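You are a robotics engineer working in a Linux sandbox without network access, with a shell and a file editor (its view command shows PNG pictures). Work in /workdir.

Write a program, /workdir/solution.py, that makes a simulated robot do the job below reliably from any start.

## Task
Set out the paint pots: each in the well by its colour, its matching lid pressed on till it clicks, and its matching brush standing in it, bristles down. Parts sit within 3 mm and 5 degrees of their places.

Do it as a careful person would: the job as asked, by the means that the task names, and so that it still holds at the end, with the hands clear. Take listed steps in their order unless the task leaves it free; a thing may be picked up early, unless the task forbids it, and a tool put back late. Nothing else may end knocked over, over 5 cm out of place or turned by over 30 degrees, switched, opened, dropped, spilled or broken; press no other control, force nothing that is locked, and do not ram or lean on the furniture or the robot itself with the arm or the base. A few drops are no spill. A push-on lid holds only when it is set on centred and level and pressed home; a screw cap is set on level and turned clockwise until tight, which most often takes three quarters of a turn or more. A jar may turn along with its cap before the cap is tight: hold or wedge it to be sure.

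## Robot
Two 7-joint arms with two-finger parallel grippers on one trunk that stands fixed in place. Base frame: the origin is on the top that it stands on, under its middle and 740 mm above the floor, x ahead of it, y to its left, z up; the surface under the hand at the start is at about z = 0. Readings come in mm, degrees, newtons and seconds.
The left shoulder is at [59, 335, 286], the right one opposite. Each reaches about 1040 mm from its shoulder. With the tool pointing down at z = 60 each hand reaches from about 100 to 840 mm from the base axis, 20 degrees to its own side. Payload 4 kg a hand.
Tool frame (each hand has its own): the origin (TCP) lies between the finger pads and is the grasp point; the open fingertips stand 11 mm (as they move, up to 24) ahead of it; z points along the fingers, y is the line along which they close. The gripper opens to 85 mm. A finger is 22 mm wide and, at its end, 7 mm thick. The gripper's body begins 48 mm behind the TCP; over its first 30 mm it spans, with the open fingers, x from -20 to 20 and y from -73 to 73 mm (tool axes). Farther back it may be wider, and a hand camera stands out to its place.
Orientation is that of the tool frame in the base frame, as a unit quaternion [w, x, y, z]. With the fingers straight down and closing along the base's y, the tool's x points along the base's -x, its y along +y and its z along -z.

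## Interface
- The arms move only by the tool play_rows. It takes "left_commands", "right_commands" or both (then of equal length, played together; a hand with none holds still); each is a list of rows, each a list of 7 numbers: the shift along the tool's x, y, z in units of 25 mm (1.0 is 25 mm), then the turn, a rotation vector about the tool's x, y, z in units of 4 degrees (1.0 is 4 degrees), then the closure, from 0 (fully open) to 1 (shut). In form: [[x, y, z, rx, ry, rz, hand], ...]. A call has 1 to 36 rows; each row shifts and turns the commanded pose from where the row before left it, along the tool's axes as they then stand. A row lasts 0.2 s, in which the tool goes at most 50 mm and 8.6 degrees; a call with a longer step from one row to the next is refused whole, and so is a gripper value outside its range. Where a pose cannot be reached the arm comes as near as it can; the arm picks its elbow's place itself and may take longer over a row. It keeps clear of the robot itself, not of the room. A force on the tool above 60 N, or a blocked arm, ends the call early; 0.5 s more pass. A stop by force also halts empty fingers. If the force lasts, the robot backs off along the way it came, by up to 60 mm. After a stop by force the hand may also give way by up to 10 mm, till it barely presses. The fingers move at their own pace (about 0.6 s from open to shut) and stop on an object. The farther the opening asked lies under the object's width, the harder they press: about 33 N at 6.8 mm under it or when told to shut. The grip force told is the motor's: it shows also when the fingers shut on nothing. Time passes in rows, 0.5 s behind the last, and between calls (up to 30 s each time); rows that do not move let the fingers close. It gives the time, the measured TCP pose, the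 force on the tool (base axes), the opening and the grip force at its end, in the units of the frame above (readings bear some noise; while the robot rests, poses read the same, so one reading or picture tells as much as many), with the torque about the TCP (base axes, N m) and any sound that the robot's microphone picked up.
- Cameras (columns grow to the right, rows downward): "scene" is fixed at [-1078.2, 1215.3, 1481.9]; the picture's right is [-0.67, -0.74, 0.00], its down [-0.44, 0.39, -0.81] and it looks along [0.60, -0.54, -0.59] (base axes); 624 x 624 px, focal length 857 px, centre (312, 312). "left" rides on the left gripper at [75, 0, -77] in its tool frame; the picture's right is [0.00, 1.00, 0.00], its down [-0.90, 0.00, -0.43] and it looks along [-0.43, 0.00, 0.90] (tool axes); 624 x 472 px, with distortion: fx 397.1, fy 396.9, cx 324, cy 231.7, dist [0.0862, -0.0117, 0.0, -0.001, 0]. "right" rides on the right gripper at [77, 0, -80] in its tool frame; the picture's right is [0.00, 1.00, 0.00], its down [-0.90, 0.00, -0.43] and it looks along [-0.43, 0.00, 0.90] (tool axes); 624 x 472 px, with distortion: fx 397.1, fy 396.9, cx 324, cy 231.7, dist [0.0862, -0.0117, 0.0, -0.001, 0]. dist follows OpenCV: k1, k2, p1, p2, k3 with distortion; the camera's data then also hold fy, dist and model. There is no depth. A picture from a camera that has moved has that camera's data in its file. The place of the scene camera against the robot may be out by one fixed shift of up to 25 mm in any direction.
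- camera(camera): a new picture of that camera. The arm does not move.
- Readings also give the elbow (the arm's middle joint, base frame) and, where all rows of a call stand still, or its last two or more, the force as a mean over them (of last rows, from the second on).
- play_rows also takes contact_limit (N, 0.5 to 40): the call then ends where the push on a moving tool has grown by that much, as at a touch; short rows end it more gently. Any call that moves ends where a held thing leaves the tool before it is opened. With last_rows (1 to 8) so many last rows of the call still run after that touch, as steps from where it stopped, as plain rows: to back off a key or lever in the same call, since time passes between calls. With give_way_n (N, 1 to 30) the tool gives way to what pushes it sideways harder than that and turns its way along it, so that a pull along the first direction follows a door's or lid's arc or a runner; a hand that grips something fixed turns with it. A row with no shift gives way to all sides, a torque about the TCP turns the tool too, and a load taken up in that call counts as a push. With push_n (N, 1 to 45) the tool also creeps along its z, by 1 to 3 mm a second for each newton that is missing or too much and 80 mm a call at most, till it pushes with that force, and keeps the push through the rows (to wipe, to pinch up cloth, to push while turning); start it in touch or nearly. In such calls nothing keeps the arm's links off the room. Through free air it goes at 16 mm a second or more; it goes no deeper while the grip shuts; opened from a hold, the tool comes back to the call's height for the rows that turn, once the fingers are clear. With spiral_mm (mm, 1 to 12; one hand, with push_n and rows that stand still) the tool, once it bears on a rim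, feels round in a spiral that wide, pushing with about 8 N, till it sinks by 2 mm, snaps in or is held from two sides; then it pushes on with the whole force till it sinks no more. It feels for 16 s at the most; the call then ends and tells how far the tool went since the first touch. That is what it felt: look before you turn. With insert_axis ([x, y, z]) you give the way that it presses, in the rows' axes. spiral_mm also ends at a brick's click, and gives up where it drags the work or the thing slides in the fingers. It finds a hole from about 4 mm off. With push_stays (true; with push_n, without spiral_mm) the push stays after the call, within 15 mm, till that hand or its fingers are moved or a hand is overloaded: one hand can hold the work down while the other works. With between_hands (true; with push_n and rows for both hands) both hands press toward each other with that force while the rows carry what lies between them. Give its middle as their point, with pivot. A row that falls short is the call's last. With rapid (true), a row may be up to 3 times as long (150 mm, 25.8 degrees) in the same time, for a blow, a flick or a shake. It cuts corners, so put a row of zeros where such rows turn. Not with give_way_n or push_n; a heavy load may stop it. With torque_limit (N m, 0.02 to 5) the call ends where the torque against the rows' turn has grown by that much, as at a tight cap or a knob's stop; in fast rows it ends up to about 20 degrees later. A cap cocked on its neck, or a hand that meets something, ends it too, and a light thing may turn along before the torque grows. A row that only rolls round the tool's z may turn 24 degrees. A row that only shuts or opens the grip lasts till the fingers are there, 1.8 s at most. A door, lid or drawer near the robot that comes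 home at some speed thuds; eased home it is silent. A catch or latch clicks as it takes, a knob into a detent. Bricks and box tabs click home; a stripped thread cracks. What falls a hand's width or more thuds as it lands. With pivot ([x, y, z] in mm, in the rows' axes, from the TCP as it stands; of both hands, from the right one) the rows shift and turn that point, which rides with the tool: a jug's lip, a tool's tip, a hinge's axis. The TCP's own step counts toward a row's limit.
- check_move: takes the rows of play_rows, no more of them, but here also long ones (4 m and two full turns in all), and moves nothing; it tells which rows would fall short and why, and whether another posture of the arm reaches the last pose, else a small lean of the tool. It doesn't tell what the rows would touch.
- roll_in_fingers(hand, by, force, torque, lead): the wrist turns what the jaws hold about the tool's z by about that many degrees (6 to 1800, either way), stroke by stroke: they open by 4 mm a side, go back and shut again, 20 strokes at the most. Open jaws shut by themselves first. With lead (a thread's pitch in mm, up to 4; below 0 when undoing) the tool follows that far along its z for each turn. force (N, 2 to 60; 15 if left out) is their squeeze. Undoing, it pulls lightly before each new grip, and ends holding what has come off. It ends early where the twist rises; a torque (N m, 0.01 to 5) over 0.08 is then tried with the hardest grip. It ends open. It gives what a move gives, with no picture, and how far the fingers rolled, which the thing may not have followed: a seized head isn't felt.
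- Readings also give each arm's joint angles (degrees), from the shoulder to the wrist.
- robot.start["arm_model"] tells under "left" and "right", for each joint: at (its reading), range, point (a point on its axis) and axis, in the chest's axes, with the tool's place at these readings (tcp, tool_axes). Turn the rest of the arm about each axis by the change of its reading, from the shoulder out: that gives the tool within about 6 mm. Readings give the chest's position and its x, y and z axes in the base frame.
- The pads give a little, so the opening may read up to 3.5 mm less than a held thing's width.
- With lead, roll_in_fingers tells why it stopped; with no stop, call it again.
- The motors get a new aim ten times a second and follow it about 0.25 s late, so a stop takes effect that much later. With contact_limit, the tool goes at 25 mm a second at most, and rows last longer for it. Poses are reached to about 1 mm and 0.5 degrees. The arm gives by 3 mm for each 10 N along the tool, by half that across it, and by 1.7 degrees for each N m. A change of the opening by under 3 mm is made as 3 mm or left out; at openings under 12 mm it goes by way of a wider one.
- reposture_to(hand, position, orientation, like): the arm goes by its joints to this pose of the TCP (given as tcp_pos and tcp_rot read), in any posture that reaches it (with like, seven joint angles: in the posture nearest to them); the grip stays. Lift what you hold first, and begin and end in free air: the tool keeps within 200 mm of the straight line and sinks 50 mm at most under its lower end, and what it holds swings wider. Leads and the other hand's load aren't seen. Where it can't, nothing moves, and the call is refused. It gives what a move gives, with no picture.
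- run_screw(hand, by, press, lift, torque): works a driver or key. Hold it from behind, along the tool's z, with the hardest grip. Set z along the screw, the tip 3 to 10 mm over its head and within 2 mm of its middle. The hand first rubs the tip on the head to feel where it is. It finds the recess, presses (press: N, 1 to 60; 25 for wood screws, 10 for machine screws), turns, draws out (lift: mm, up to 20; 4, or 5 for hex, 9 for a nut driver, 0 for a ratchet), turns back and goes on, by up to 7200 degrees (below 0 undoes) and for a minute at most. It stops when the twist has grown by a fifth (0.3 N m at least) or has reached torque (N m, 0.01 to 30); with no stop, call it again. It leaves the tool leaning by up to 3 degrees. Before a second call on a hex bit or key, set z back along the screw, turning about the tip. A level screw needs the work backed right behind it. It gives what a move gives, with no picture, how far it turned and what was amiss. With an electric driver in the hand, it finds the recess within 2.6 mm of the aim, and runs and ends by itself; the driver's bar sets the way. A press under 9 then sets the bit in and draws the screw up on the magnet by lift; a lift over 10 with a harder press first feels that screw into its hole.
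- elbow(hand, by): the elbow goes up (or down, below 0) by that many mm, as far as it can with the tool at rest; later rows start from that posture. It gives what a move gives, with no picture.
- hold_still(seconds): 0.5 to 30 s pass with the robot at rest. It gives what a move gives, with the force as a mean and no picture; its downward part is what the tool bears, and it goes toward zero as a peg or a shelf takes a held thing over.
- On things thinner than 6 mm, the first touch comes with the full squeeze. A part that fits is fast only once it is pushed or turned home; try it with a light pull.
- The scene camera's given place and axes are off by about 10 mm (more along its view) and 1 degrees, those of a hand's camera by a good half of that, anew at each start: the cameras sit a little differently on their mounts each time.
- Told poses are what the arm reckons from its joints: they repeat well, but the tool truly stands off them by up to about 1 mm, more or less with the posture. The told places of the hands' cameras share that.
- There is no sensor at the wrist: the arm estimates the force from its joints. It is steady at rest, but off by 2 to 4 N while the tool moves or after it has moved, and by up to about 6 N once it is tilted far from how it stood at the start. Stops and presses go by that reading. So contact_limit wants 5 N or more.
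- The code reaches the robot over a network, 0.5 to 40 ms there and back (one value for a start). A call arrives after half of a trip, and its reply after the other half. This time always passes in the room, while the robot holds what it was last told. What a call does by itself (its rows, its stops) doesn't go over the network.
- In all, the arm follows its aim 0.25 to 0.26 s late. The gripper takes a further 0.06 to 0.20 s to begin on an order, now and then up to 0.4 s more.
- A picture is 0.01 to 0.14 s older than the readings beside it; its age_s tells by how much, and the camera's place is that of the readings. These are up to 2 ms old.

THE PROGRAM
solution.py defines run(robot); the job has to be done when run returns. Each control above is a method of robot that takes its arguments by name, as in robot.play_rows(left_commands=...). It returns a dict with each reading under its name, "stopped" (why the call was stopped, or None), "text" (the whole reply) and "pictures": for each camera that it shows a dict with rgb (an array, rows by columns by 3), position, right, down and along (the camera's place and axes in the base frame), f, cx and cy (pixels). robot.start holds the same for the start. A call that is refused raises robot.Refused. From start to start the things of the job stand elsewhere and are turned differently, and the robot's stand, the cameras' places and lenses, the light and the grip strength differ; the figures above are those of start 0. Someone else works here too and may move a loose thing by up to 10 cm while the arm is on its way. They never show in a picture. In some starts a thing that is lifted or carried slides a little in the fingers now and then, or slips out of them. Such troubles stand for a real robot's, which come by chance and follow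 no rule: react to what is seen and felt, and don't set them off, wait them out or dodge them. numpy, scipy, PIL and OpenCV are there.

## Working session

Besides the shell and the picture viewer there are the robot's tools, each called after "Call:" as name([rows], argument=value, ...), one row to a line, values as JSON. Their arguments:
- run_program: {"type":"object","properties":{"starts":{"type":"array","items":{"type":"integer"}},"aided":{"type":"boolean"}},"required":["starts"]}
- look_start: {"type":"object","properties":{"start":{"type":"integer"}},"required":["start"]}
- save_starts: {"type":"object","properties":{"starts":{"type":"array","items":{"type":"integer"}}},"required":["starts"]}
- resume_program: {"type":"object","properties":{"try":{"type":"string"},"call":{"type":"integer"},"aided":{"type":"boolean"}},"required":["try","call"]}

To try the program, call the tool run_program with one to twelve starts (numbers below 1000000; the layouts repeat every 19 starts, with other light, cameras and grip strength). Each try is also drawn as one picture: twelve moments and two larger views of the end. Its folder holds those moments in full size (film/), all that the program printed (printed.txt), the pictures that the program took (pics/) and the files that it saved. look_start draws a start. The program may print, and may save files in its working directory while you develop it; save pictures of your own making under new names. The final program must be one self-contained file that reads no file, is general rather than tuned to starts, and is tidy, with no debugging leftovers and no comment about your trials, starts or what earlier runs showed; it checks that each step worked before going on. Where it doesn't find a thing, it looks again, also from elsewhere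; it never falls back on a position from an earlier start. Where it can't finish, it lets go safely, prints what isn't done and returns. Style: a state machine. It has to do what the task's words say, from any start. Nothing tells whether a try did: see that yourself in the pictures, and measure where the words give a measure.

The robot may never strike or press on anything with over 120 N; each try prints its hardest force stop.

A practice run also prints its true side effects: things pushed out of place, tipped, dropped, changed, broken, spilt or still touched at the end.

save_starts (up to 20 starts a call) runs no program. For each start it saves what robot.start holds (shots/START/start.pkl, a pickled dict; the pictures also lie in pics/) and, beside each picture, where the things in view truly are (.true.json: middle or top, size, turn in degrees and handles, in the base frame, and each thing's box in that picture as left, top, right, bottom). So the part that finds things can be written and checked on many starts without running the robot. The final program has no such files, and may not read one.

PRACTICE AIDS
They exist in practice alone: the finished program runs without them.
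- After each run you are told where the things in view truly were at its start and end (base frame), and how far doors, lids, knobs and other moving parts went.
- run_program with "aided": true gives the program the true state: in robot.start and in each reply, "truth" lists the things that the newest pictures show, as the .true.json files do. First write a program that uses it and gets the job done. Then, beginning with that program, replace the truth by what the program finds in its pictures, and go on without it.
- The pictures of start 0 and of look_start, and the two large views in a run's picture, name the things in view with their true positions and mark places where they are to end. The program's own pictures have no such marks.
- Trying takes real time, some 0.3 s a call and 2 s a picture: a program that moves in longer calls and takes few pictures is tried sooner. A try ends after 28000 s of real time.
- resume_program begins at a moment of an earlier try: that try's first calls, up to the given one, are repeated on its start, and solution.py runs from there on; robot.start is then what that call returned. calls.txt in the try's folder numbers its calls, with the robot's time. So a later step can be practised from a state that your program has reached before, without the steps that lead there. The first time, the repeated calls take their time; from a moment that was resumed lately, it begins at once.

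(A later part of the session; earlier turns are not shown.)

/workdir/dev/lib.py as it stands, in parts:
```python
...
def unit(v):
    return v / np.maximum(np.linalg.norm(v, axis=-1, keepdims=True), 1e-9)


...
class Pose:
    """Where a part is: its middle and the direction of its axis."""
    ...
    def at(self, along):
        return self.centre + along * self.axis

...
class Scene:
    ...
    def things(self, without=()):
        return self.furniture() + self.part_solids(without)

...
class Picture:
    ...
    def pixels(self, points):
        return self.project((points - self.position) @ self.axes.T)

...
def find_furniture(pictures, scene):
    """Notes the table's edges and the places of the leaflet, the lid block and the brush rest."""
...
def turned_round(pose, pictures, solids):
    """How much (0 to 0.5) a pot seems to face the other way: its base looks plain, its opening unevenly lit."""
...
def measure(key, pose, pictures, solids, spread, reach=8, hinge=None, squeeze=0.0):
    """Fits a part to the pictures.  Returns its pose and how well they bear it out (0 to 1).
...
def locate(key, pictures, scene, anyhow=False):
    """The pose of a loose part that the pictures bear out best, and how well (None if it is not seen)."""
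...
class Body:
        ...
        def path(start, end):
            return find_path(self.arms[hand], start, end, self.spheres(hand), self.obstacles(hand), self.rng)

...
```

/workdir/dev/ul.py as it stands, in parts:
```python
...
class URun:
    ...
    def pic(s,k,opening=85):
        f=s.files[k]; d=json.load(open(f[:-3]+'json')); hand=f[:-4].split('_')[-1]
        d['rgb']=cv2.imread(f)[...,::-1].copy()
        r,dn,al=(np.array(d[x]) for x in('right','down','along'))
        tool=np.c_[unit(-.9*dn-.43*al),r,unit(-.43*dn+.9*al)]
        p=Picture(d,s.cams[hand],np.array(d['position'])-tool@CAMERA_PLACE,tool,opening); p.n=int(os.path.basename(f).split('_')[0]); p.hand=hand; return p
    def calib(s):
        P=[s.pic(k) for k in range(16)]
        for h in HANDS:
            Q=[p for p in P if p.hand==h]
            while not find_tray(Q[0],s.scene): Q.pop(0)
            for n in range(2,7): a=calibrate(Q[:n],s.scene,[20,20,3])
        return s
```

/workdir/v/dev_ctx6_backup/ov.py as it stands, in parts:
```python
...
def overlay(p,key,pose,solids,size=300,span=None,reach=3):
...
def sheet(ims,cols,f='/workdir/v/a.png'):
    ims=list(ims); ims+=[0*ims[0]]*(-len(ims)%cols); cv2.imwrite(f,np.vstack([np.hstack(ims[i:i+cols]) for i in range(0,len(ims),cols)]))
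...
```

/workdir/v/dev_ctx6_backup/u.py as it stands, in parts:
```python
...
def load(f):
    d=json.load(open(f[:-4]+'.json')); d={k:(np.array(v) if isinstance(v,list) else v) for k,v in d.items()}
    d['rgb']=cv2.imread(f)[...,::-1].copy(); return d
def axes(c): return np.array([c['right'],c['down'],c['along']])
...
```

```bash
cd /workdir; cat dev/s4_vision.py
```

```text
# ---------------------------------------------------------------- pictures, and fitting outlines to them

RED, YELLOW, GREEN, BLUE, WOOD, WHITE, TABLE, OTHER = range(8)
HOLLOW = -1         # not a colour: an opening, which is darker than what is round it
PAINTS = {          # the range of hues and the least saturation of each
    RED: (-20, 11, 0.45), YELLOW: (36.5, 60, 0.66), GREEN: (64, 138, 0.3), BLUE: (218, 256, 0.3),
}


def classify(rgb):
    """A label for each pixel of a picture that is scaled so that the table top is (1, 1, 1)."""
    hue, saturation, value = cv2.split(cv2.cvtColor(cv2.GaussianBlur(rgb, (0, 0), 0.8), cv2.COLOR_RGB2HSV))
    hue = (hue + 30) % 360 - 30
    labels = np.full(hue.shape, OTHER, np.uint8)
    labels[(saturation < 0.15) & (value > 0.35) & (value < 1.6)] = TABLE
    labels[(saturation < 0.26) & (saturation > 0.06) & (value > 1.2) & (hue > -10) & (hue < 70)] = WHITE
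    labels[(saturation > 0.26) & (hue > 13) & (hue < 38) & (value > 0.2)] = WOOD
    for label, (low, high, least) in PAINTS.items():
        labels[(hue > low) & (hue < high) & (saturation > least) & (value > 0.06)] = label
    return labels


def table_colour(rgb):
    pixels = rgb[:280:4, ::4].reshape(-1, 3).astype(float)
    return np.median(pixels[pixels.min(axis=1) > 0.7 * pixels.max(axis=1)], axis=0)


def sample(image, pixels):
    pixels = pixels.astype(np.float32)
    return cv2.remap(image, pixels[..., 0], pixels[..., 1], cv2.INTER_LINEAR)


def in_sight(eye, points, solids):
    """Whether the way from each point to the eye is free of the solids."""
    way = points[..., None, :] + np.geomspace(0.008, 0.85, 24)[:, None] * (eye - points)[..., None, :]
    return distance_to(solids, way, 1.0).min(axis=-1) > -1


@dataclass
class Piece:
    """A convex piece of a thing, with the label of its colour.  A mark lies on the thing's surface."""
    points: np.ndarray
    label: int = None
    mark: bool = False
    cone: float = 180.0         # it can be seen from within this angle of the thing's axis (below 0: of its other end)
    reach: float = np.inf       # a faint edge is looked for within so many pixels only


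class Camera:
    """What is learnt of a hand's camera: its colour cast, and how it sits off its told place."""

    def __init__(self):
        self.grey = None
        self.error = np.zeros(6)


class Picture:
    def __init__(self, shot, camera, tcp, tool, opening, arms=()):
        if camera.grey is None:
            camera.grey = table_colour(shot["rgb"])
        self.camera, self.tcp, self.tool, self.arms = camera, tcp, tool, list(arms)
        self.told = np.array(shot["position"]), np.array([shot["right"], shot["down"], shot["along"]])
        self.focal, self.middle = np.array([shot["f"], shot.get("fy", shot["f"])]), np.array([shot["cx"], shot["cy"]])
        matrix = np.array([[self.focal[0], 0, shot["cx"]], [0, self.focal[1], shot["cy"]], [0, 0, 1]])
        lens = np.array(shot.get("dist", np.zeros(5)), float)
        self.rgb = cv2.undistort((shot["rgb"] / camera.grey).astype(np.float32), matrix, lens)
        self.frame = cv2.undistort(np.ones(self.rgb.shape[:2], np.float32), matrix, lens) > 0.99
        self.labels, self.opening = classify(self.rgb), opening
        self.settle()

    def placed(self, error):
        position, axes = self.told
        return position + error[:3] @ axes, turn(error[3:], 1.0).T @ axes

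    def settle(self):
        """Takes up the camera's latest calibration, and marks what the fingers leave clear."""
        self.position, self.axes = self.placed(self.camera.error)
        self.clear = self.frame.copy()
        tip, y = fingertip(self.opening), self.opening / 2
        for side in (-1, 1):
            for corners in (grid([-12.0, 12.0], [y - 0.5, y + 9], [tip + 1.5, tip - 40]),
                            grid([-10.0, 10.0], [y + 5, y + 16], [tip - 4, tip - 40]),
                            grid([-16.0, 16.0], [y, y + 34], [tip - 36, tip - 56])):
                self.clear &= ~self.region([self.tcp + (np.transpose(corners) * [1, side, 1]) @ self.tool.T], 1)

    def project(self, local):
        """Pixels of points that are given in the camera's axes."""
        return local[..., :2] / np.maximum(local[..., 2:], 5.0) * self.focal + self.middle

    def pixels(self, points):
        return self.project((points - self.position) @ self.axes.T)

    def at_height(self, pixels, height):
        rays = np.append((pixels - self.middle) / self.focal, np.ones(np.shape(pixels)[:-1] + (1,)), axis=-1) @ self.axes
        return self.position + rays * ((height - self.position[2]) / np.minimum(rays[..., 2], -1e-3))[..., None]

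    def shows(self, pixels):
        column, row = np.moveaxis(np.round(pixels).astype(int), -1, 0)
        inside = (column > 1) & (column < self.clear.shape[1] - 2) & (row > 1) & (row < self.clear.shape[0] - 2)
        return inside & self.clear[row * inside, column * inside]

    def region(self, bodies, grow=0):
        """The pixels that convex bodies cover."""
        mask = np.zeros(self.labels.shape, np.uint8)
        for points in bodies:
            local = (points - self.position) @ self.axes.T
            front, behind = local[local[:, 2] > 10], local[local[:, 2] <= 10][:, None]
            cuts = behind + (front - behind) * (10 - behind[..., 2:]) / (front - behind)[..., 2:]
            if len(front):
                pixels = self.project(np.vstack([front, cuts.reshape(-1, 3)]))
                cv2.fillConvexPoly(mask, cv2.convexHull(np.round(pixels * 4).astype(np.int32)), 1, shift=2)
        return cv2.dilate(mask, np.ones((2 * grow + 1, 2 * grow + 1), np.uint8)) > 0

    def outline(self, pieces, origin, rotation, solids):
        """For each piece, the points of its outline that can be seen, with their pixels and normals."""
        pieces = [q for q in pieces
                  if angle(-origin - rotation @ q.points.mean(axis=0), q.cone * rotation[:, 2]) <= abs(q.cone)]
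        hulls = []
        for piece in pieces:
            pixels = self.project(origin + piece.points @ rotation.T)
            order = cv2.convexHull(pixels.astype(np.float32), returnPoints=False)[:, 0]
            sides = np.roll(pixels[order], -1, axis=0) - pixels[order]
            hulls.append((piece.points[order], pixels[order], sides, unit(sides[:, ::-1] * [1, -1])))
        for piece, (corners, _, sides, normals) in zip(pieces, hulls):
            ends = np.cumsum(np.minimum(np.linalg.norm(sides, axis=1), 500) + 1e-6)
            place = np.interp(np.arange(0, ends[-1] - 1, max(3.0, ends[-1] / 150)), np.r_[0, ends], np.arange(len(ends) + 1))
            k, share = place.astype(int), place[:, None] % 1
            points = corners[k] * (1 - share) + corners[(k + 1) % len(corners)] * share
            local = origin + points @ rotation.T
            pixels = self.project(local)
            keep = (local[:, 2] > 20) & self.shows(pixels - 3 * normals[k]) & self.shows(pixels + 3 * normals[k])
            for other, (_, around, _, outward) in zip(pieces, hulls):
                if other is not piece and not piece.mark:
                    keep &= (pixels @ outward.T - np.sum(around * outward, axis=1)).max(axis=1) > 3
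            keep[keep] = in_sight(self.position, self.position + local[keep] @ self.axes, [*solids, *self.arms])
            yield piece, points[keep], pixels[keep], normals[k][keep]

    def edges(self, pieces, origin, rotation, reach, solids):
        """Looks along each outline's normals for its edge: points, edge pixels, normals, and which were found."""
        steps = np.arange(-reach - 5, reach + 5.1, 0.5)
        nearness = (np.abs(steps) <= reach) * (1 - 0.15 * np.abs(steps) / reach)
        result = [(np.zeros((0, 3)), np.zeros((0, 2)), np.zeros((0, 2)), np.zeros(0, bool))]
        for piece, points, pixels, normals in self.outline(pieces, origin, rotation, solids):
            if not len(points) or reach > piece.reach:
                continue
            line, rows = pixels[:, None] + steps[:, None] * normals[:, None], np.arange(len(points))
            colours = sum(sample(self.rgb, line + k * normals[:, None, ::-1] * [1, -1]) for k in (-1.3, 0, 1.3)) / 3
            slope = np.roll(colours, 2, axis=1) - np.roll(colours, -2, axis=1)
            least = 0.02 + 0.06 * np.linalg.norm(colours[:, len(steps) // 2], axis=1)
            strength = (-1.7 * slope.mean(axis=2) if piece.label == HOLLOW else np.linalg.norm(slope, axis=2)) * nearness
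            found = strength.max(axis=1) > least
            if piece.label not in (None, HOLLOW):
                # The edge of the piece's colour is taken.  Where there is none, as before a thing of the
                # same colour or where the surface mirrors its surroundings, any edge close by will do.
                member = np.float32(self.labels == piece.label)
                within = sample(member, pixels[:, None] - [[4], [8], [14]] * normals[:, None])
                found &= (reach <= 5) & (within.max(axis=1) > 0.5)
                member = sample(member + np.float32(0.5) * ((self.labels <= BLUE) & (piece.label > BLUE)), line)
                contrast = sum(np.roll(member, k, axis=1) - np.roll(member, -k, axis=1) for k in (2, 4, 6)) / 3
                best = (contrast * nearness).argmax(axis=1)
                inner, outer = colours[rows, best - 5], colours[rows, best + 5]
                step = inner - outer                    # less most of what mere shading can do
                step -= 0.7 * unit(inner) * np.sum(unit(inner) * step, axis=1, keepdims=True)
                coloured, close = contrast[rows, best] > 0.6, np.abs(steps - steps[best, None]) <= 2.5
                strength[coloured] = (np.einsum("nkc,nc->nk", slope, step) * close)[coloured]
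                found |= coloured
            best = np.clip(strength.argmax(axis=1), 1, len(steps) - 2)
            before, peak, after = (strength[rows, best + k] for k in (-1, 0, 1))
            shift = steps[best] + 0.25 * np.clip((after - before) / np.maximum(2 * peak - before - after, 1e-6), -1, 1)
            edge = pixels + shift[:, None] * normals
            result.append((points, edge, normals, found & self.shows(edge + 2 * normals)))
        return [np.concatenate(column) for column in zip(*result)]


def fit(pictures, pieces, view, start, spread, ranges, solids=()):
    """Fits a thing's outline to pictures.  view(x, picture) gives the thing's origin and axes in the camera's.

    x is held near start by spread; ranges are the search ranges of the rounds in pixels.  Returns x
    and, for each picture, how many outline points it shows and how many of those lie on an edge.
    """
    size, count = len(start), len(pictures)
    sway = 0.7 if count > 1 else 1e-3           # each picture's told place is a little off
    start, spread = np.r_[start, np.zeros(3 * count)], np.r_[spread, np.full(3 * count, sway)]

    def seen(x, k):
        origin, rotation = view(x[:size], pictures[k])
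        return origin + x[size + 3 * k:size + 3 * k + 3], rotation

    def misses(x, k):
        points, edge, normals, found = edges[k]
        origin, rotation = seen(x, k)
        return np.sum((pictures[k].project(origin + points[found] @ rotation.T) - edge[found]) * normals[found], axis=1)

    x, nudges = start.copy(), np.eye(len(start)) * 0.01
    for reach in ranges:
        edges = [pictures[k].edges(pieces, *seen(x, k), reach, solids) for k in range(count)]
        for scale in (reach / 2, reach / 4, reach / 4):
            normal, gradient = np.diag(2.0 / spread ** 2), 2.0 * (x - start) / spread ** 2
            for k in range(count):
                free = np.r_[:size, size + 3 * k:size + 3 * k + 3]
                miss = misses(x, k)
                rate = np.array([misses(x + nudges[j], k) - miss for j in free]) / 0.01
                weighted = rate / (1 + (miss / scale) ** 2)
                normal[np.ix_(free, free)] += weighted @ rate.T
                gradient[free] += weighted @ miss
            x = x - np.linalg.solve(normal, gradient)
    return x[:size], np.array([(len(edges[k][0]), np.sum(np.abs(misses(x, k)) < 1.3)) for k in range(count)]).reshape(-1, 2)


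def in_camera(position, axes, origin, rotation):
    return axes @ (origin - position), axes @ rotation


def standing(place, picture):
    return in_camera(picture.position, picture.axes, np.r_[place[:2], 0.0], turn(UP, place[2]))


def ring(height, radius, middle=(0.0, 0.0)):
    t = np.linspace(0, 2 * np.pi, 48, endpoint=False)
    return np.c_[np.c_[np.cos(t), np.sin(t)] * radius + middle, np.full(len(t), height)]


def cuboid(xs, ys, zs):
    return np.transpose(grid(xs, ys, zs)).astype(float)


def blobs(mask, least):
    count, labels, stats, _ = cv2.connectedComponentsWithStats(mask.astype(np.uint8))
    return [np.argwhere(labels == k)[:, ::-1] for k in range(1, count) if stats[k, cv2.CC_STAT_AREA] >= least]


# ---------------------------------------------------------------- the tray and the other furniture

def dots(scene):
    return [Piece(ring(TRAY_TOP, DOT_SIZE, (DOT_OFFSET, y)), COLOURS.index(c), True) for c, y in scene.wells.items()]


def openings(kind, height=0.0, middle=(0.0, 0.0)):
    """The marks on an upright part: a pot's opening, or the mouth, the hole and the spout of a lid's funnel."""
    circles = {"pot": [(30.2, 22.8, HOLLOW, 75, np.inf)],
               "lid": [(22.5, 18.8, None, 70, 5), (11.6, 7.3, HOLLOW, 42, np.inf), (-22.5, 7.3, HOLLOW, -55, np.inf)]}
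    return [Piece(ring(height + along, radius, middle), label, True, cone, reach)
            for along, radius, label, cone, reach in circles.get(kind, [])]


def tray_marks(scene):
    """The marks on the tray that can be seen, with the openings of the parts that are set in it."""
    marks = dots(scene) + [Piece(cuboid([TRAY_NEAR, TRAY_FAR], [-TRAY_HALF, TRAY_HALF], [TRAY_TOP]), None, True)]
    for colour, y in scene.wells.items():
        top = next((kind for kind in KINDS[::-1] if (kind, colour) in scene.done), None)
        if top is None:
            marks.append(Piece(ring(TRAY_TOP, WELL_RADIUS, (0, y)), None, True))
        else:
            marks += openings(top, HOME_HEIGHT[top], (0, y))
    return marks


def find_tray(picture, scene):
    """Looks for four colour spots in a row, and notes the tray's place and which well is which."""
    spots = []
    for label in range(4):
        for blob in blobs((picture.labels == label) & picture.clear, 100):
            points = picture.at_height(blob, TRAY_TOP)[:, :2]
            if np.all(np.abs(2 * np.sqrt(np.linalg.eigvalsh(np.cov(points.T))) - DOT_SIZE) < 5):
                spots.append((label, points.mean(axis=0)))
    offsets = (np.arange(4) - 1.5) * WELL_PITCH
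    for row in combinations(sorted(spots, key=lambda spot: spot[1][1]), 4):
        labels, points = [spot[0] for spot in row], np.array([spot[1] for spot in row])
        middle, direction = points.mean(axis=0), unit(points[-1] - points[0])
        if len(set(labels)) == 4 and np.abs(points - middle - np.outer(offsets, direction)).max() < 10:
< truncated lines 271-285 >
...read, (4, 3, 2, 2))
    scene.tray, camera.error = x[:3], x[3:]
    for picture in pictures:
        picture.settle()
    return support[:, 1] / np.maximum(support[:, 0], 1)


def register(picture, scene, solids):
    """Shifts a picture's place so that it shows the tray where the tray is.  Returns the shift."""
    def view(x, _):
        return in_camera(picture.position + x, picture.axes, np.r_[scene.tray[:2], 0.0], turn(UP, scene.tray[2]))

    shift, support = fit([picture], tray_marks(scene), view, np.zeros(3), [1.5, 1.5, 1.5], (8, 4, 2), solids)
    shift *= support[0, 1] > 30
    picture.position = picture.position + shift
    return shift


class Map:
    """Views of the table from above, pieced together from pictures."""
    CELL = 4.0

    def __init__(self, pictures):
        self.pictures = pictures
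        self.x, self.y = np.arange(-200, 1000, self.CELL), np.arange(-1000, 900, self.CELL)
        self.cells = np.stack(np.meshgrid(self.x, self.y, [0.0], indexing="ij"), axis=-1)[:, :, 0]

    def view(self, label, height):
        """From 1 where all pictures show the label at that height to -1 where none does; paint does not count."""
        total, count = 0.0, 0.5
        for picture in self.pictures:
            votes = np.where(picture.labels == label, 1.0, -1.0) * (picture.clear & (picture.labels > BLUE))
            votes = sample(votes.astype(np.float32), picture.pixels(self.cells + height * UP))
            total, count = total + votes, count + np.abs(votes)
        return total / count

    def extent(self, inside):
        """The least and greatest x and y of the rectangle round a point that takes in the most table top."""
        top = np.maximum(self.view(TABLE, 0.0) + np.maximum(self.view(WHITE, 0.0), 0), -0.5) - 0.02
        bounds = np.add.outer(inside[:2], [-300.0, 300.0])
        for k in (0, 1, 0):
            values, others = (self.x, self.y) if k == 0 else (self.y, self.x)
            strip = np.compress((others > bounds[1 - k, 0]) & (others < bounds[1 - k, 1]), top, axis=1 - k)
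            total, before = np.cumsum(strip.sum(axis=1 - k)), values < inside[k]
            bounds[k] = values[before][total[before].argmin()], values[~before][total[~before].argmax()]
        return bounds

    def search(self, view, pattern, yaws):
        """How well (up to 1), and where, a pattern of rectangles (low, high, weight) agrees best with a view."""
        half = 60
        offsets = self.cells[:2 * half + 1, :2 * half + 1] - self.cells[half, half] + UP
        best = (-np.inf, None)
        for yaw in yaws:
            kernel = sum(weight * (Box((0, 0, yaw), (*low, 0), (*high, 2)).distance(offsets) < 0)
                         for low, high, weight in pattern)
            score = cv2.filter2D(view, -1, np.float32(kernel / np.abs(kernel).sum()), borderType=cv2.BORDER_CONSTANT)
            i, j = np.unravel_index(score.argmax(), score.shape)
            if score[i, j] > best[0]:
                best = score[i, j], np.array([self.x[i], self.y[j], yaw])
        return best


def leaflet_sheet():
    return np.array([(LEAFLET_LEAN * h, y, LEAFLET_HIGH * h) for h in (0, 1) for y in (-LEAFLET_HALF, LEAFLET_HALF)])


def find_furniture(pictures, scene):
    """Notes the table's edges and the places of the leaflet, the lid block and the brush rest."""
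    def refined(score, place, pieces, solids):
        if score < 0.3:
            return None
        near = [p for p in pictures if p.shows(p.pixels(on_table(place, np.vstack([q.points for q in pieces])))).any()]
        return fit(near, pieces, standing, place, [8, 8, 3], (10, 6, 3), solids)[0]

    plan = Map(pictures)
    scene.table = plan.extent(scene.tray)
    within = scene.on_top(plan.cells)
    foot = [((0, -LEAFLET_HALF), (40, LEAFLET_HALF), 2), ((-20, -LEAFLET_HALF - 25), (40, LEAFLET_HALF + 25), -1)]
    found = plan.search(plan.view(WHITE, 0.0) * within, foot, np.arange(-45, 46, 3))
    scene.leaflet = refined(*found, [Piece(leaflet_sheet(), WHITE)], [])
    scene.block = scene.rest = None
    x, y, z = np.array(REST_SIZE) / [2, 2, 1]
    rest = [cuboid([-x, x], [-y, y], [0, REST_PLATE])]
    rest += [cuboid([s - 5, s + 5], [-y, y], [0, z]) for s in (-REST_RAIL, REST_RAIL)]
    x, y, z = np.array(BLOCK_SIZE) / [2, 2, 1]
    for thing, bodies in (("block", [cuboid([-x, x], [-y, y], [0, z])]), ("rest", rest)):
        solids, corner = scene.furniture(), np.vstack(bodies).max(axis=0)
        view = plan.view(WOOD, corner[2] * 0.6)
        view[distance_to(solids, plan.cells + UP, 10.0) < 4] = -0.3
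        pattern = [(-corner[:2], corner[:2], 2), (-corner[:2] - 14, corner[:2] + 14, -1)]
        found = plan.search(np.where(within, view, -1), pattern, np.arange(-90, 90, 3))
        setattr(scene, thing, refined(*found, [Piece(body, WOOD) for body in bodies], solids))


# ---------------------------------------------------------------- the parts in the pictures

# The painted pieces of each part as (along, radius), and the ways it can lie as (height, tilt).
PROFILE = {
    "pot": [[(-30, 23.4), (-27.9, 24.75), (27.9, 24.75), (30, 23.4)]],
    "lid": [[(9.3, 28.2), (21.5, 28.2), (22.5, 27.2)], [(-22.5, 8.8), (9.3, 8.8)]],
    "brush": [[(-35, 5.5), (50, 5.5), (78, 4), (80, 2.5)]],
}
RESTING = {
    "pot": [(30, 0), (25, 90), (30, 180)],
    "lid": [(22.5, 0), (28.5, 0), (20, 60), (29, 90), (22.5, 180)],
    "brush": [(24, 90), (5.5, 90), (33.5, 90), (43.5, 90)],
}


def part_pieces(key):
    def turned(profile):
        return np.vstack([ring(along, radius) for along, radius in profile])

    pieces = [Piece(turned(profile), COLOURS.index(key[1])) for profile in PROFILE[key[0]]] + openings(key[0])
    if key[0] == "brush":
        ferrule, bristles = [(-59, 5.3), (-35, 5.3)], [(-80, 2), (-76, 4), (-68, 5.2), (-59, 4.6)]
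        pieces += [Piece(turned(ferrule)), Piece(turned(bristles), WOOD)]
    return pieces


def part_bodies(kind, pose):
    """The whole part as convex bodies, for masking it in pictures."""
    return [pose.centre + piece.points @ swing(UP, pose.axis).T for piece in part_pieces((kind, COLOURS[0]))]


def turned_round(pose, pictures, solids):
    """How much (0 to 0.5) a pot seems to face the other way: its base looks plain, its opening unevenly lit."""
    doubt = 0.0
    for picture, end in product(pictures, (1, -1)):
        points = pose.centre + np.vstack([ring(30 * end, radius)[::2] for radius in (6, 12, 18)]) @ swing(UP, pose.axis).T
        slant, pixels = angle(picture.position - pose.at(30 * end), end * pose.axis), picture.pixels(points)
        seen = picture.shows(pixels) & in_sight(picture.position, points, [*solids, *picture.arms])
        if slant < 80 and seen.mean() > 0.8:
            light = sample(cv2.GaussianBlur(picture.rgb, (0, 0), 1.0), pixels[None, seen]).max(axis=-1)
            doubt -= end * np.log((light.std() + 1e-4) / (light.mean() + 1e-4) / (0.03 + 0.0008 * slant))
    return np.clip(doubt, 0, 0.5)


def measure(key, pose, pictures, solids, spread, reach=8, hinge=None, squeeze=0.0):
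    """Fits a part to the pictures.  Returns its pose and how well they bear it out (0 to 1).

    spread is for its shift, its tilt about the hinge (a level one if none is given), and its swing;
    reach is the search range in pixels, and squeeze the share by which it is narrowed along the hinge.
    """
    hinge = across(pose.axis)[0] if hinge is None else hinge
    turns, upright = np.array([hinge, np.cross(pose.axis, hinge)]), swing(UP, pose.axis)
    upright -= squeeze * np.outer(hinge, hinge @ upright)

    def view(x, picture):
        return in_camera(picture.position, picture.axes, pose.centre + x[:3], turn(x[3:] @ turns, 1.0) @ upright)

    results = []
    for ranges in ((reach, reach / 2 + 2, 5, 3, 2), (5, 4, 3, 2)):
        x, support = fit(pictures, part_pieces(key), view, np.zeros(5), spread, ranges, solids)
        shown, agreeing = support.sum(axis=0)
        results.append((Pose(pose.centre + x[:3], turn(x[3:] @ turns, 1.0) @ pose.axis), agreeing / (shown + 5)))
        if not 0.25 < results[0][1] < 0.85:
            break
    fitted, score = max(results, key=lambda result: result[1])
    if key[0] == "pot":
        score *= 1 - turned_round(fitted, pictures, solids)
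    return fitted, score


def settled(kind, pose):
    """A measured pose, made exact where it is near to one of the ways in which the part rests."""
    for height, tilt in RESTING[kind]:
        if abs(pose.tilt() - tilt) < 3 and abs(pose.centre[2] - height) < 2.7:
            return Pose(np.r_[pose.centre[:2], height], turn(across(pose.axis)[0], tilt) @ UP)
    return pose


def printed(scene):
    """The colour spots on the tray's top and side, and the leaflet with its drawings, as convex bodies."""
    bodies = [on_table(scene.tray, dot.points) for dot in dots(scene)]
    bodies += [on_table(scene.tray, dot.points[:, ::-1] * [0, 1, 1] + [TRAY_NEAR, 0, 58]) for dot in dots(scene)]
    return bodies + ([] if scene.leaflet is None else [on_table(scene.leaflet, leaflet_sheet())])


def shows_change(picture, scene):
    """Whether a picture shows paint or wood on the table where none is known to be."""
    known = printed(scene) + [body for key, pose in scene.parts.items() for body in part_bodies(key[0], pose)]
    known += [solid.corners() for solid in scene.furniture()]
    scale = picture.position[2] / picture.focal[0]
    strange = (picture.labels <= WOOD) & picture.clear & ~picture.region(known, int(5 / scale) + 1)
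    points = picture.at_height(np.argwhere(cv2.erode(strange.astype(np.uint8), np.ones((3, 3), np.uint8)))[:, ::-1], 0.0)
    return scene.on_top(points, 15).sum() * scale ** 2 > 150


def patches(picture, key, scene):
    """The patches of a part's colour that nothing else accounts for, each as its pixels."""
    known = printed(scene) + [body for other, pose in scene.parts.items() if other[1] == key[1] and other != key
                              for body in part_bodies(other[0], pose)]
    mask = (picture.labels == COLOURS.index(key[1])) & picture.clear & ~picture.region(known, 2)
    return blobs(cv2.morphologyEx(mask.astype(np.uint8), cv2.MORPH_CLOSE, np.ones((3, 3))), 100)


def traces(key, pictures, scene):
    """Points on the table where a part's colour shows, the likeliest first."""
    found = [(len(blob), picture.at_height(blob.mean(axis=0), 25.0))
             for picture in pictures for blob in patches(picture, key, scene)]
    points = []
    for _, point in sorted(found, key=lambda trace: -trace[0]):
        if scene.on_top(point) and all(np.linalg.norm(point - other) > 70 for other in points):
            points.append(point)
    return points


def ways_to_lie(kind, anyhow):
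    """Heights of a part's middle and its axes: as it rests by itself, or anyhow, as after a fall."""
    ways = [(height, tilt, yaw) for height, tilt in RESTING[kind] for yaw in (range(0, 360, 6) if tilt % 180 else [0])]
    if anyhow:
        for tilt in range(0, 181, 10):
            depth = -part_points(kind, Pose(0 * UP, turn([0, 1, 0], tilt) @ UP))[:, 2].min()
            ways += product(depth + np.arange(0, 85, 14), [tilt], range(0, 360, 12) if tilt % 180 else [0])
    height, tilt, yaw = np.transpose(ways)
    return height, turn(UP, yaw) @ turn([0, 1, 0], tilt)


def guesses(picture, key, scene, anyhow):
    """Poses of a part, each with its misfit in mm, whose outlines are like a patch of its colour."""
    heights, frames = ways_to_lie(key[0], anyhow)
    points = np.vstack([ring(*circle)[::3] for profile in PROFILE[key[0]] for circle in profile]) @ frames.transpose(0, 2, 1)
    compass, found = ring(0, 1)[::2, :2], []
    for blob in patches(picture, key, scene):
        middle = np.tile(blob.mean(axis=0), (len(frames), 1))
        for _ in range(2):
            centres = picture.at_height(middle, heights)
            excess = (blob @ compass.T).max(axis=0) - (picture.pixels(centres[:, None] + points) @ compass.T).max(axis=1)
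            shift = excess @ compass * 2 / len(compass)
            middle += shift
        misfit = np.sqrt(np.mean((excess - shift @ compass.T) ** 2, axis=1))
        misfit *= np.linalg.norm(centres - picture.position, axis=1) / picture.focal[0]
        likely = np.flatnonzero((misfit < 6) & scene.on_top(centres))
        found += [(misfit[k], Pose(centres[k], frames[k, :, 2])) for k in likely]
    return found


def rests(kind, pose, solids, sunk):
    """Whether a part could lie so: on something, and no deeper inside anything than sunk."""
    a, b, _ = SHAPE[kind][0]
    points = part_points(kind, pose)
    borne = min(points[:, 2].min(), distance_to(solids, points).min()) < 5
    return borne and distance_to(solids, pose.at(np.linspace(a, b, 81)[:, None])).min() > -sunk


def nearest(pictures, point):
    """The pictures that show a point, from the nearest on."""
    return sorted((p for p in pictures if p.shows(p.pixels(point))), key=lambda p: np.linalg.norm(p.position - point))[:4]


def locate(key, pictures, scene, anyhow=False):
    """The pose of a loose part that the pictures bear out best, and how well (None if it is not seen)."""
    solids, tried, best = scene.things(without=[key]), [], (None, 0.0)
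    poses = [(-1.0, scene.parts[key])] if key in scene.parts else []
    poses += [guess for picture in pictures for guess in guesses(picture, key, scene, anyhow)]
    for misfit, pose in sorted(poses, key=lambda guess: guess[0]):
        if len(tried) == (40 if anyhow else 6) or best[1] > 0.92:
            break
        if any(pose.is_near(old, 12, 15 if anyhow else 35) for old in tried):
            continue
        if misfit >= 0 and not rests(key[0], pose, solids, 25 if anyhow else 3.5):
            continue
        tried.append(pose)
        near = nearest(pictures, pose.centre)
        if near:
            spread = [10] * 5 if anyhow else [10, 10, 2, 3, 3 if pose.tilt() % 180 < 1 else 10]
            fitted, score = measure(key, pose, near, solids, spread, 14 if anyhow else 8)
            score -= 0.02 * max(abs(fitted.centre[2] - pose.centre[2]) - 2.5 * spread[2], 0)
            if score > best[1]:
                best = fitted, score
    return best


def seated(key, pictures, scene):
    """The pose of a part that is at or near its place, and how well the pictures bear it out."""
    home, best = scene.home(key), (None, 0.0)
    near, foot, brush = nearest(pictures, home.centre), SHAPE[key[0]][-1][0], key[0] == "brush"
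    solids = scene.things([key] + [("pot", key[1])] * (key[0] == "lid"))
    for tilt, yaw in [(0, 0), *product((3, 6) if brush else (), range(0, 360, 45))]:
        if near and best[1] < 0.8:
            axis = turn(UP, yaw) @ turn([0, 1, 0], tilt) @ UP
            guess = Pose(home.at(foot) - foot * axis, axis)
            found = measure(key, guess, near, solids, [3, 3, 0.7 if brush else 3, 3, 3], 14)
            best = max(best, found, key=lambda result: result[1])
    return best
```

```bash
cd /workdir/dev; cat rl.py | head -70; cat > t41.py <<'P'
from ul import *
R=URun('027_start1017').calib()
idx={int(os.path.basename(f).split('_')[0]):k for k,f in enumerate(R.files)}
S=R.scene
sv=[R.pic(idx[n]) for n in sorted(idx) if 367<=n<=412]
find_furniture(sv,S)
print(S.tray,S.block,S.rest,S.leaflet)
key=('pot','blue')
for ns in ([416],[416,419],[416,419,424],[501],[501,504],[501,504,507],[501,504,507,511],[424],[511]):
    P=[R.pic(idx[n]) for n in ns]
    S.parts.pop(key,None)
    pose,score=locate(key,P,S)
    if pose is None: print(ns,'none'); continue
    out=[]
    for sg in (1,-1):
        f,s=measure(key,Pose(pose.centre,sg*pose.axis),P,S.things(),[4,4,2,3,10])
        out.append((np.round(f.centre,0),np.round(f.axis,2),round(s,2),round(float(turned_round(f,P,S.things())),2)))
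    print(ns,round(score,2),*out,sep='\n   ')
P
python3 t41.py
```

```text
import pickle,glob,os,sys,cv2,numpy as np
sys.path.insert(0,'/workdir/dev')
from lib import *
np.set_printoptions(precision=1,suppress=True,linewidth=200)
NAME={'pot':'paint pot','lid':'funnel lid','brush':'chubby brush'}
class Run:
    def __init__(s,pat):
        s.dir=sorted(glob.glob('/workdir/runs/'+pat+'*'))[-1]
        s.d=pickle.load(open(s.dir+'/dbg.pkl','rb'))
        fs=[f for f in sorted(glob.glob(s.dir+'/pics/*.png'),key=lambda f:int(os.path.basename(f).split('_')[0])) if not os.path.basename(f).startswith('000_')]
        s.shots={}
        for sh,f in zip(s.d['shots'],fs[-len(s.d['shots']):]): sh['file']=f; s.shots[sh['n']]=sh
        s.scene=Scene(**{k:v for k,v in s.d['scene'].items() if k!='parts'})
        s.scene.parts={k:Pose(**v) for k,v in s.d['scene']['parts'].items()}
    def pic(s,n):
        sh=s.shots[n]; cam=Camera(); cam.grey=sh['grey']; cam.error=sh['error']
        p=Picture(dict(sh['shot'],rgb=cv2.imread(sh['file'])[...,::-1].copy()),cam,*sh['pose'],sh['opening']); p.n=n; p.truth=sh['truth']
        return p
    def true(s,n,key): return s.shots[n]['truth'].get(key[1]+' '+NAME[key[0]])
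def full(p):
    return (np.clip(p.rgb*0.5,0,1)**0.7*255).astype(np.uint8)[...,::-1].copy()
def draw(im,p,key,pose,solids=(),reach=3,M=None):
    M=np.array([[1,0,0],[0,1,0.]]) if M is None else M
    o,R=in_camera(p.position,p.axes,pose.centre,swing(UP,pose.axis))
    pts,edge,nrm,found=p.edges(part_pieces(key),o,R,reach,solids)
    for u,e,f in zip(p.project(o+pts@R.T),edge,found):
        cv2.circle(im,tuple(np.round((M@np.r_[u,1])*4).astype(int)),3,(255,255,255) if f else (255,0,255),-1,cv2.LINE_AA,2)
        if f: cv2.circle(im,tuple(np.round((M@np.r_[e,1])*4).astype(int)),3,(255,255,0),-1,cv2.LINE_AA,2)
    return im
def overlay(p,key,pose,solids=(),size=300,span=None,reach=3):
    c=p.pixels(pose.centre); d=np.linalg.norm(pose.centre-p.position)
    r=(span or (90 if key[0]=='brush' else 48))*397/d; k=size/(2*r)
    M=np.array([[k,0,size/2-k*c[0]],[0,k,size/2-k*c[1]]])
    im=cv2.warpAffine(full(p),M,(size,size),flags=cv2.INTER_CUBIC)
    if reach: draw(im,p,key,pose,solids,reach,M)
    cv2.putText(im,str(getattr(p,'n','')),(4,14),0,0.45,(255,255,255),1)
    return im
def sheet(ims,cols,f='/workdir/v/a.png'):
    ims=list(ims); ims+=[0*ims[0]]*(-len(ims)%cols); cv2.imwrite(f,np.vstack([np.hstack(ims[i:i+cols]) for i in range(0,len(ims),cols)]))
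if __name__=='__main__':   # rl.py run scale cols n...
    r=Run(sys.argv[1]); sc=float(sys.argv[2]); ims=[]
    for n in sys.argv[4:]:
        im=cv2.resize(cv2.imread(r.shots[int(n)]['file']),None,fx=sc,fy=sc,interpolation=cv2.INTER_AREA); cv2.putText(im,n,(4,14),0,0.5,(255,255,255),1); ims.append(im)
    sheet(ims,int(sys.argv[3]))
[260.9  69.7   0.1] [358.3  59.6  -5. ] [ 225.3 -297.7   15.6] [490.3 183.8  -3.3]
[416]
   0.96
   (array([ 411., -196.,   24.]), array([ 0.9, -0.4,  0. ]), np.float64(0.96), 0.0)
   (array([ 411., -197.,   24.]), array([-0.9,  0.4,  0. ]), np.float64(0.79), 0.18)
[416, 419]
   0.98
   (array([ 411., -196.,   25.]), array([ 0.9, -0.4,  0. ]), np.float64(0.98), 0.0)
   (array([ 411., -196.,   25.]), array([-0.9,  0.4,  0. ]), np.float64(0.77), 0.21)
[416, 419, 424]
   0.86
   (array([ 411., -196.,   26.]), array([ 0.9, -0.4, -0. ]), np.float64(0.86), 0.0)
   (array([ 411., -196.,   26.]), array([-0.9,  0.4,  0. ]), np.float64(0.48), 0.5)
[501]
   0.95
   (array([ 479., -259.,   24.]), array([-0.9,  0.5, -0. ]), np.float64(0.94), 0.01)
   (array([ 480., -259.,   25.]), array([ 0.9, -0.5,  0.1]), np.float64(0.8), 0.0)
[501, 504]
   0.87
   (array([ 480., -259.,   25.]), array([ 0.9, -0.5,  0.1]), np.float64(0.86), 0.0)
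   (array([ 480., -259.,   25.]), array([-0.9,  0.5, -0. ]), np.float64(0.7), 0.29)
[501, 504, 507]
   0.97
   (array([ 480., -259.,   25.]), array([ 0.9, -0.5,  0. ]), np.float64(0.97), 0.0)
   (array([ 480., -259.,   25.]), array([-0.9,  0.5, -0. ]), np.float64(0.64), 0.34)
[501, 504, 507, 511]
   0.92
   (array([ 480., -259.,   26.]), array([ 0.9, -0.5, -0. ]), np.float64(0.92), 0.0)
   (array([ 480., -259.,   26.]), array([-0.9,  0.5,  0. ]), np.float64(0.49), 0.5)
[424]
   0.73
   (array([ 412., -197.,   26.]), array([ 0.9, -0.4, -0. ]), np.float64(0.73), 0.0)
   (array([ 411., -197.,   26.]), array([-0.9,  0.4,  0. ]), np.float64(0.44), 0.5)
[511]
   0.8
   (array([ 480., -259.,   26.]), array([ 0.9, -0.5, -0. ]), np.float64(0.8), 0.0)
   (array([ 480., -259.,   26.]), array([-0.9,  0.5,  0. ]), np.float64(0.67), 0.29)
```

```bash
cd /workdir/dev; cat >> t41.py <<'P'
ims=[]
for ns,pose in (([416,419,424],Pose(np.array([411,-196,25.]),unit(np.array([.9,-.4,0])))),([501,504,507,511],Pose(np.array([480,-259,25.]),unit(np.array([.88,-.48,0]))))):
    for n in ns:
        p=R.pic(idx[n]); im=overlay(p,key,pose,size=330,reach=0)
        print(n,p.position,p.axes[2],p.pixels(pose.at(30))-p.pixels(pose.centre))
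        ims.append(im)
sheet(ims,4)
P
python3 t41.py | tail -7
```

```text
416 [ 330.  -121.1  262.9] [ 0.4 -0.4 -0.9] [15.4 36.8]
419 [ 516.1 -163.   263.7] [-0.5 -0.1 -0.9] [ 30.4 -34. ]
424 [ 556.  -259.   115.2] [-0.8  0.4 -0.3] [  2.8 -39.7]
501 [ 591.7 -253.4  265.1] [-0.5  0.  -0.9] [ 23.  -38.3]
504 [ 447.5 -153.7  263.8] [ 0.1 -0.5 -0.9] [31.5 27.5]
507 [ 485.5 -417.3  233.7] [ 0.   0.7 -0.7] [-41.5 -18.2]
511 [ 606.9 -327.2  137.6] [-0.7  0.4 -0.6] [ -0.5 -46.5]
```

View /workdir/v/a.png

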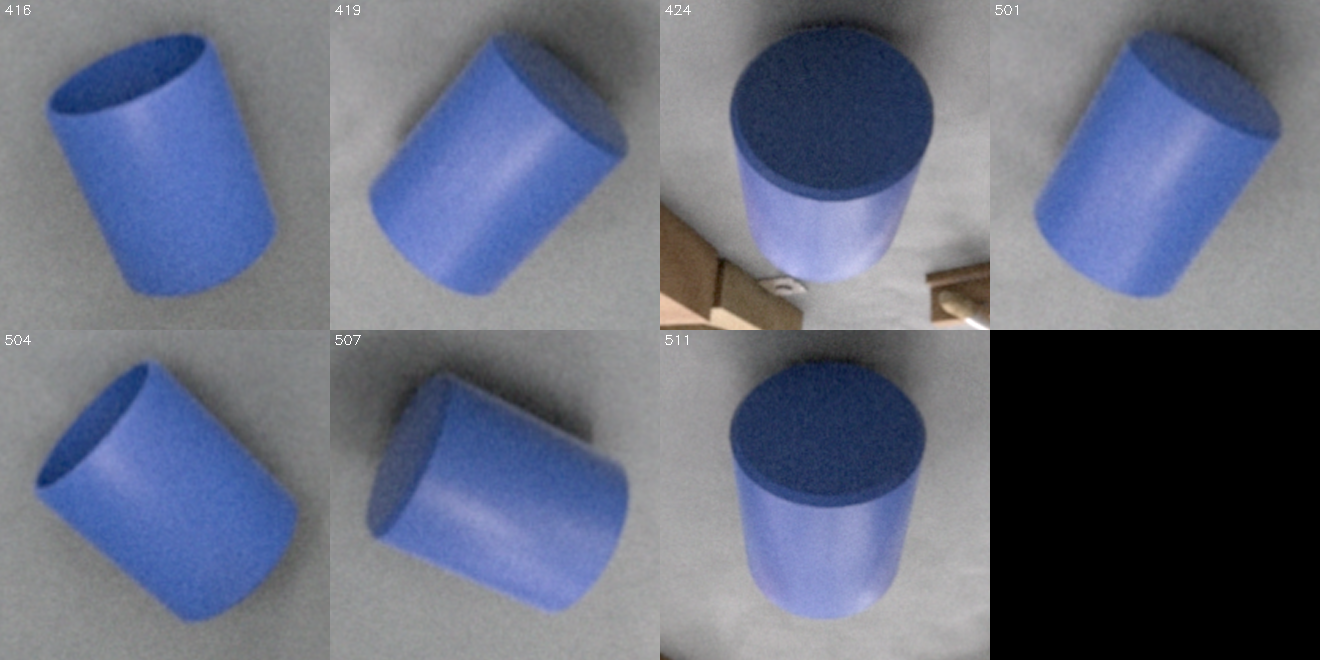

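```bash
cd /workdir/dev; cat > t42.py <<'P'
import sys,glob,os,json,numpy as np
d=sorted(glob.glob('/workdir/runs/'+sys.argv[1]+'*'))[-1]
a,b=int(sys.argv[2]),int(sys.argv[3])
files=[f for f in sorted(glob.glob(d+'/pics/*.png'),key=lambda f:int(os.path.basename(f).split('_')[0])) if not os.path.basename(f).startswith('000_')]
k=0;out=[]
for l in open(d+'/calls.txt'):
    w=l.split(); n=int(w[0])
    if w[3]=='camera':
        j=json.load(open(files[k][:-3]+'json')); p,al=np.array(j['position']),np.array(j['along']); t=p+al*(25-p[2])/al[2]
        if a<=n<=b: out.append(f"[{n}@{w[1][:-2]} {os.path.basename(files[k])[:-4]} z{p[2]:.0f}->{t[0]:.0f},{t[1]:.0f}]")
        k+=1
    elif a<=n<=b and w[3]!='hold_still': out.append(w[3][0])
print(' '.join(out))
P
python3 t42.py 027_start1018 200 800
```

```text
r [202@322 236_left z482->533,105] r [205@326 239_left z482->677,340] r [208@329 242_left z482->324,33] r r [212@339 247_right z432->211,-537] r [215@343 250_right z433->400,-248] r [218@356 254_right z278->144,-79] r r r r p [225@375 262_left z188->136,-45] p p p p r [232@387 269_left z224->295,-309] p [235@391 272_left z163->320,-295] p p p p p [242@398 280_left z187->310,-301] r r r r [248@413 286_right z276->422,-190] r [251@417 290_right z482->135,-169] r [254@423 293_right z482->201,-445] r [257@430 296_right z437->409,-366] r [260@432 299_right z472->498,-97] r [263@436 302_right z483->655,-310] r [266@439 306_right z483->290,-45] r r p [271@446 311_left z482->151,153] r [274@453 314_left z483->199,444] r [277@456 317_left z483->418,375] r [280@460 320_left z483->531,105] r [283@463 324_left z482->676,339] r [286@467 327_left z482->324,32] r r [290@476 331_right z432->211,-537] r [293@480 334_right z433->399,-248] r [296@490 338_right z276->431,-175] r p [300@500 342_right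 z188->398,-166] p p p p r [307@510 349_right z228->292,-66] p [310@514 352_right z176->316,-57] p p p p p r p [319@522 362_right z226->294,-66] p p p p p p [327@532 370_right z210->300,-63] r p [331@537 374_right z270->476,-345] r p [335@542 379_right z187->507,-337] p p p p p p r p [345@556 389_right z483->109,-177] r [348@562 392_right z482->169,-374] r [351@566 395_right z472->387,-329] r [354@569 398_right z472->482,-80] r [357@573 402_right z482->653,-286] r [360@576 405_right z483->266,-41] r r [364@585 409_left z482->150,151] r [367@591 412_left z482->198,446] r [370@594 415_left z482->418,374] r [373@598 418_left z482->531,105] r [376@601 421_left z482->676,340] r [379@605 425_left z482->324,31] r r [383@614 429_right z433->211,-537] r [386@618 432_right z432->399,-248] r [389@628 435_right z268->526,-442] r [392@636 439_right z270->480,-414] r [395@644 442_right z270->527,-388] r [398@654 445_right z238->548,-404] r r [402@664 449_right z483->97,-176] r [405@669 452_right z482->168,-375] r [408@674 456_right z438->401,-298] r [411@677 459_right z472->482,-82] r [414@680 462_right z483->654,-284] r [417@684 465_right z483->265,-39] r r [421@693 469_left z482->152,153] r [424@699 472_left z483->200,444] r [427@702 475_left z482->419,373] r [430@706 478_left z482->532,105] r [433@709 482_left z482->677,339] r [436@713 485_left z483->324,33] r r [440@722 489_right z433->210,-537] r [443@726 492_right z433->399,-247] r [446@736 495_right z268->526,-442] r [449@744 498_right z269->479,-415] r [452@751 502_right z270->527,-388] r [455@761 505_right z238->547,-406] r r [459@771 509_right z482->98,-175] r [462@776 512_right z483->170,-374] r [465@781 515_right z438->400,-297] r [468@784 518_right z472->481,-80] r [471@787 521_right z483->653,-286] r [474@791 525_right z483->266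,-40] r r [478@799 529_left z482->152,153] r [481@805 532_left z483->200,444] r [484@809 535_left z482->430,376] r [487@813 538_left z482->533,105] r [490@816 541_left z482->677,340] r [493@820 544_left z482->323,32] r r [497@829 548_right z432->211,-537] r [500@833 552_right z433->397,-248] r [503@843 555_right z271->526,-65] r r r p [509@854 561_left z187->495,-58] p p p p r [516@864 568_left z217->323,-216] p [519@868 571_left z165->300,-223] p p p p r p [527@876 579_left z225->327,-214] p p p p p p [535@885 588_left z204->317,-217] r r r [540@894 593_right z277->409,-280] r r r p [546@907 599_left z187->399,-247] p p p p r [553@916 606_left z227->293,-290] p [556@920 609_left z176->315,-304] p p p p p r p [565@929 619_left z226->294,-292] p p p p p p [573@940 627_left z202->302,-297] r r r r [579@952 633_right z268->526,-442] r [582@960 636_right z270->480,-414] r [585@968 639_right z270->527,-388] r r r r p [592@1017 647_left z221->511,-470] r p [596@1024 651_left z482->155,141] r [599@1030 654_left z482->197,445] r [602@1034 657_left z483->417,375] r [605@1038 660_left z482->532,105] r [608@1041 663_left z482->676,339] r [611@1044 666_left z482->323,32] r r [615@1050 670_right z483->153,-152] r [618@1056 673_right z483->201,-445] r [621@1063 677_right z437->407,-366] r [624@1065 680_right z483->507,-104] r [627@1068 683_right z483->667,-332] r [630@1072 686_right z482->313,-40] r [633@1080 689_right z433->202,-469] r [636@1084 692_right z433->369,-235] r [639@1093 695_right z269->504,-445] r [642@1101 698_right z270->490,-393] r [645@1106 701_right z238->539,-389] r r r r p [652@1155 709_left z221->510,-469] r p [656@1162 713_left z482->156,140] r [659@1168 716_left z482->198,445] r [662@1172 719_left z482->419,376] r [665@1175 722_left z482->533,105] r [668@1178 725_left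 z482->678,339] r [671@1182 728_left z483->323,31] r r [675@1188 732_right z483->152,-151] r [678@1195 735_right z483->200,-444] r [681@1201 738_right z437->409,-366] r [684@1204 742_right z482->497,-100] r [687@1207 745_right z483->660,-322] r [690@1211 748_right z483->303,-43] r [693@1218 751_right z432->202,-469] r [696@1222 754_right z433->368,-235] r [699@1231 757_right z269->503,-444] r [702@1238 760_right z270->490,-393] r [705@1243 763_right z237->538,-389] r r r r p [712@1293 771_left z221->510,-469] p p p p r r [720@1308 779_left z133->214,177] p p p p p p r p [730@1322 789_left z288->348,228] r [733@1327 792_left z255->418,238] r r [737@1338 796_left z269->339,165] r r r r p [744@1386 804_right z222->303,225] p p p p r r r [753@1403 813_right z132->537,201] p p p p p p r r r [764@1422 824_left z272->387,229] r [767@1429 827_left z277->332,181] r [770@1433 830_left z236->380,162] r p [774@1441 834_left z115->280,198] p p p p r r [782@1454 843_left z234->322,-147] p [785@1458 846_left z181->330,-151] p p p p p r p [794@1468 855_left z225->293,-144] p p p p p p
```

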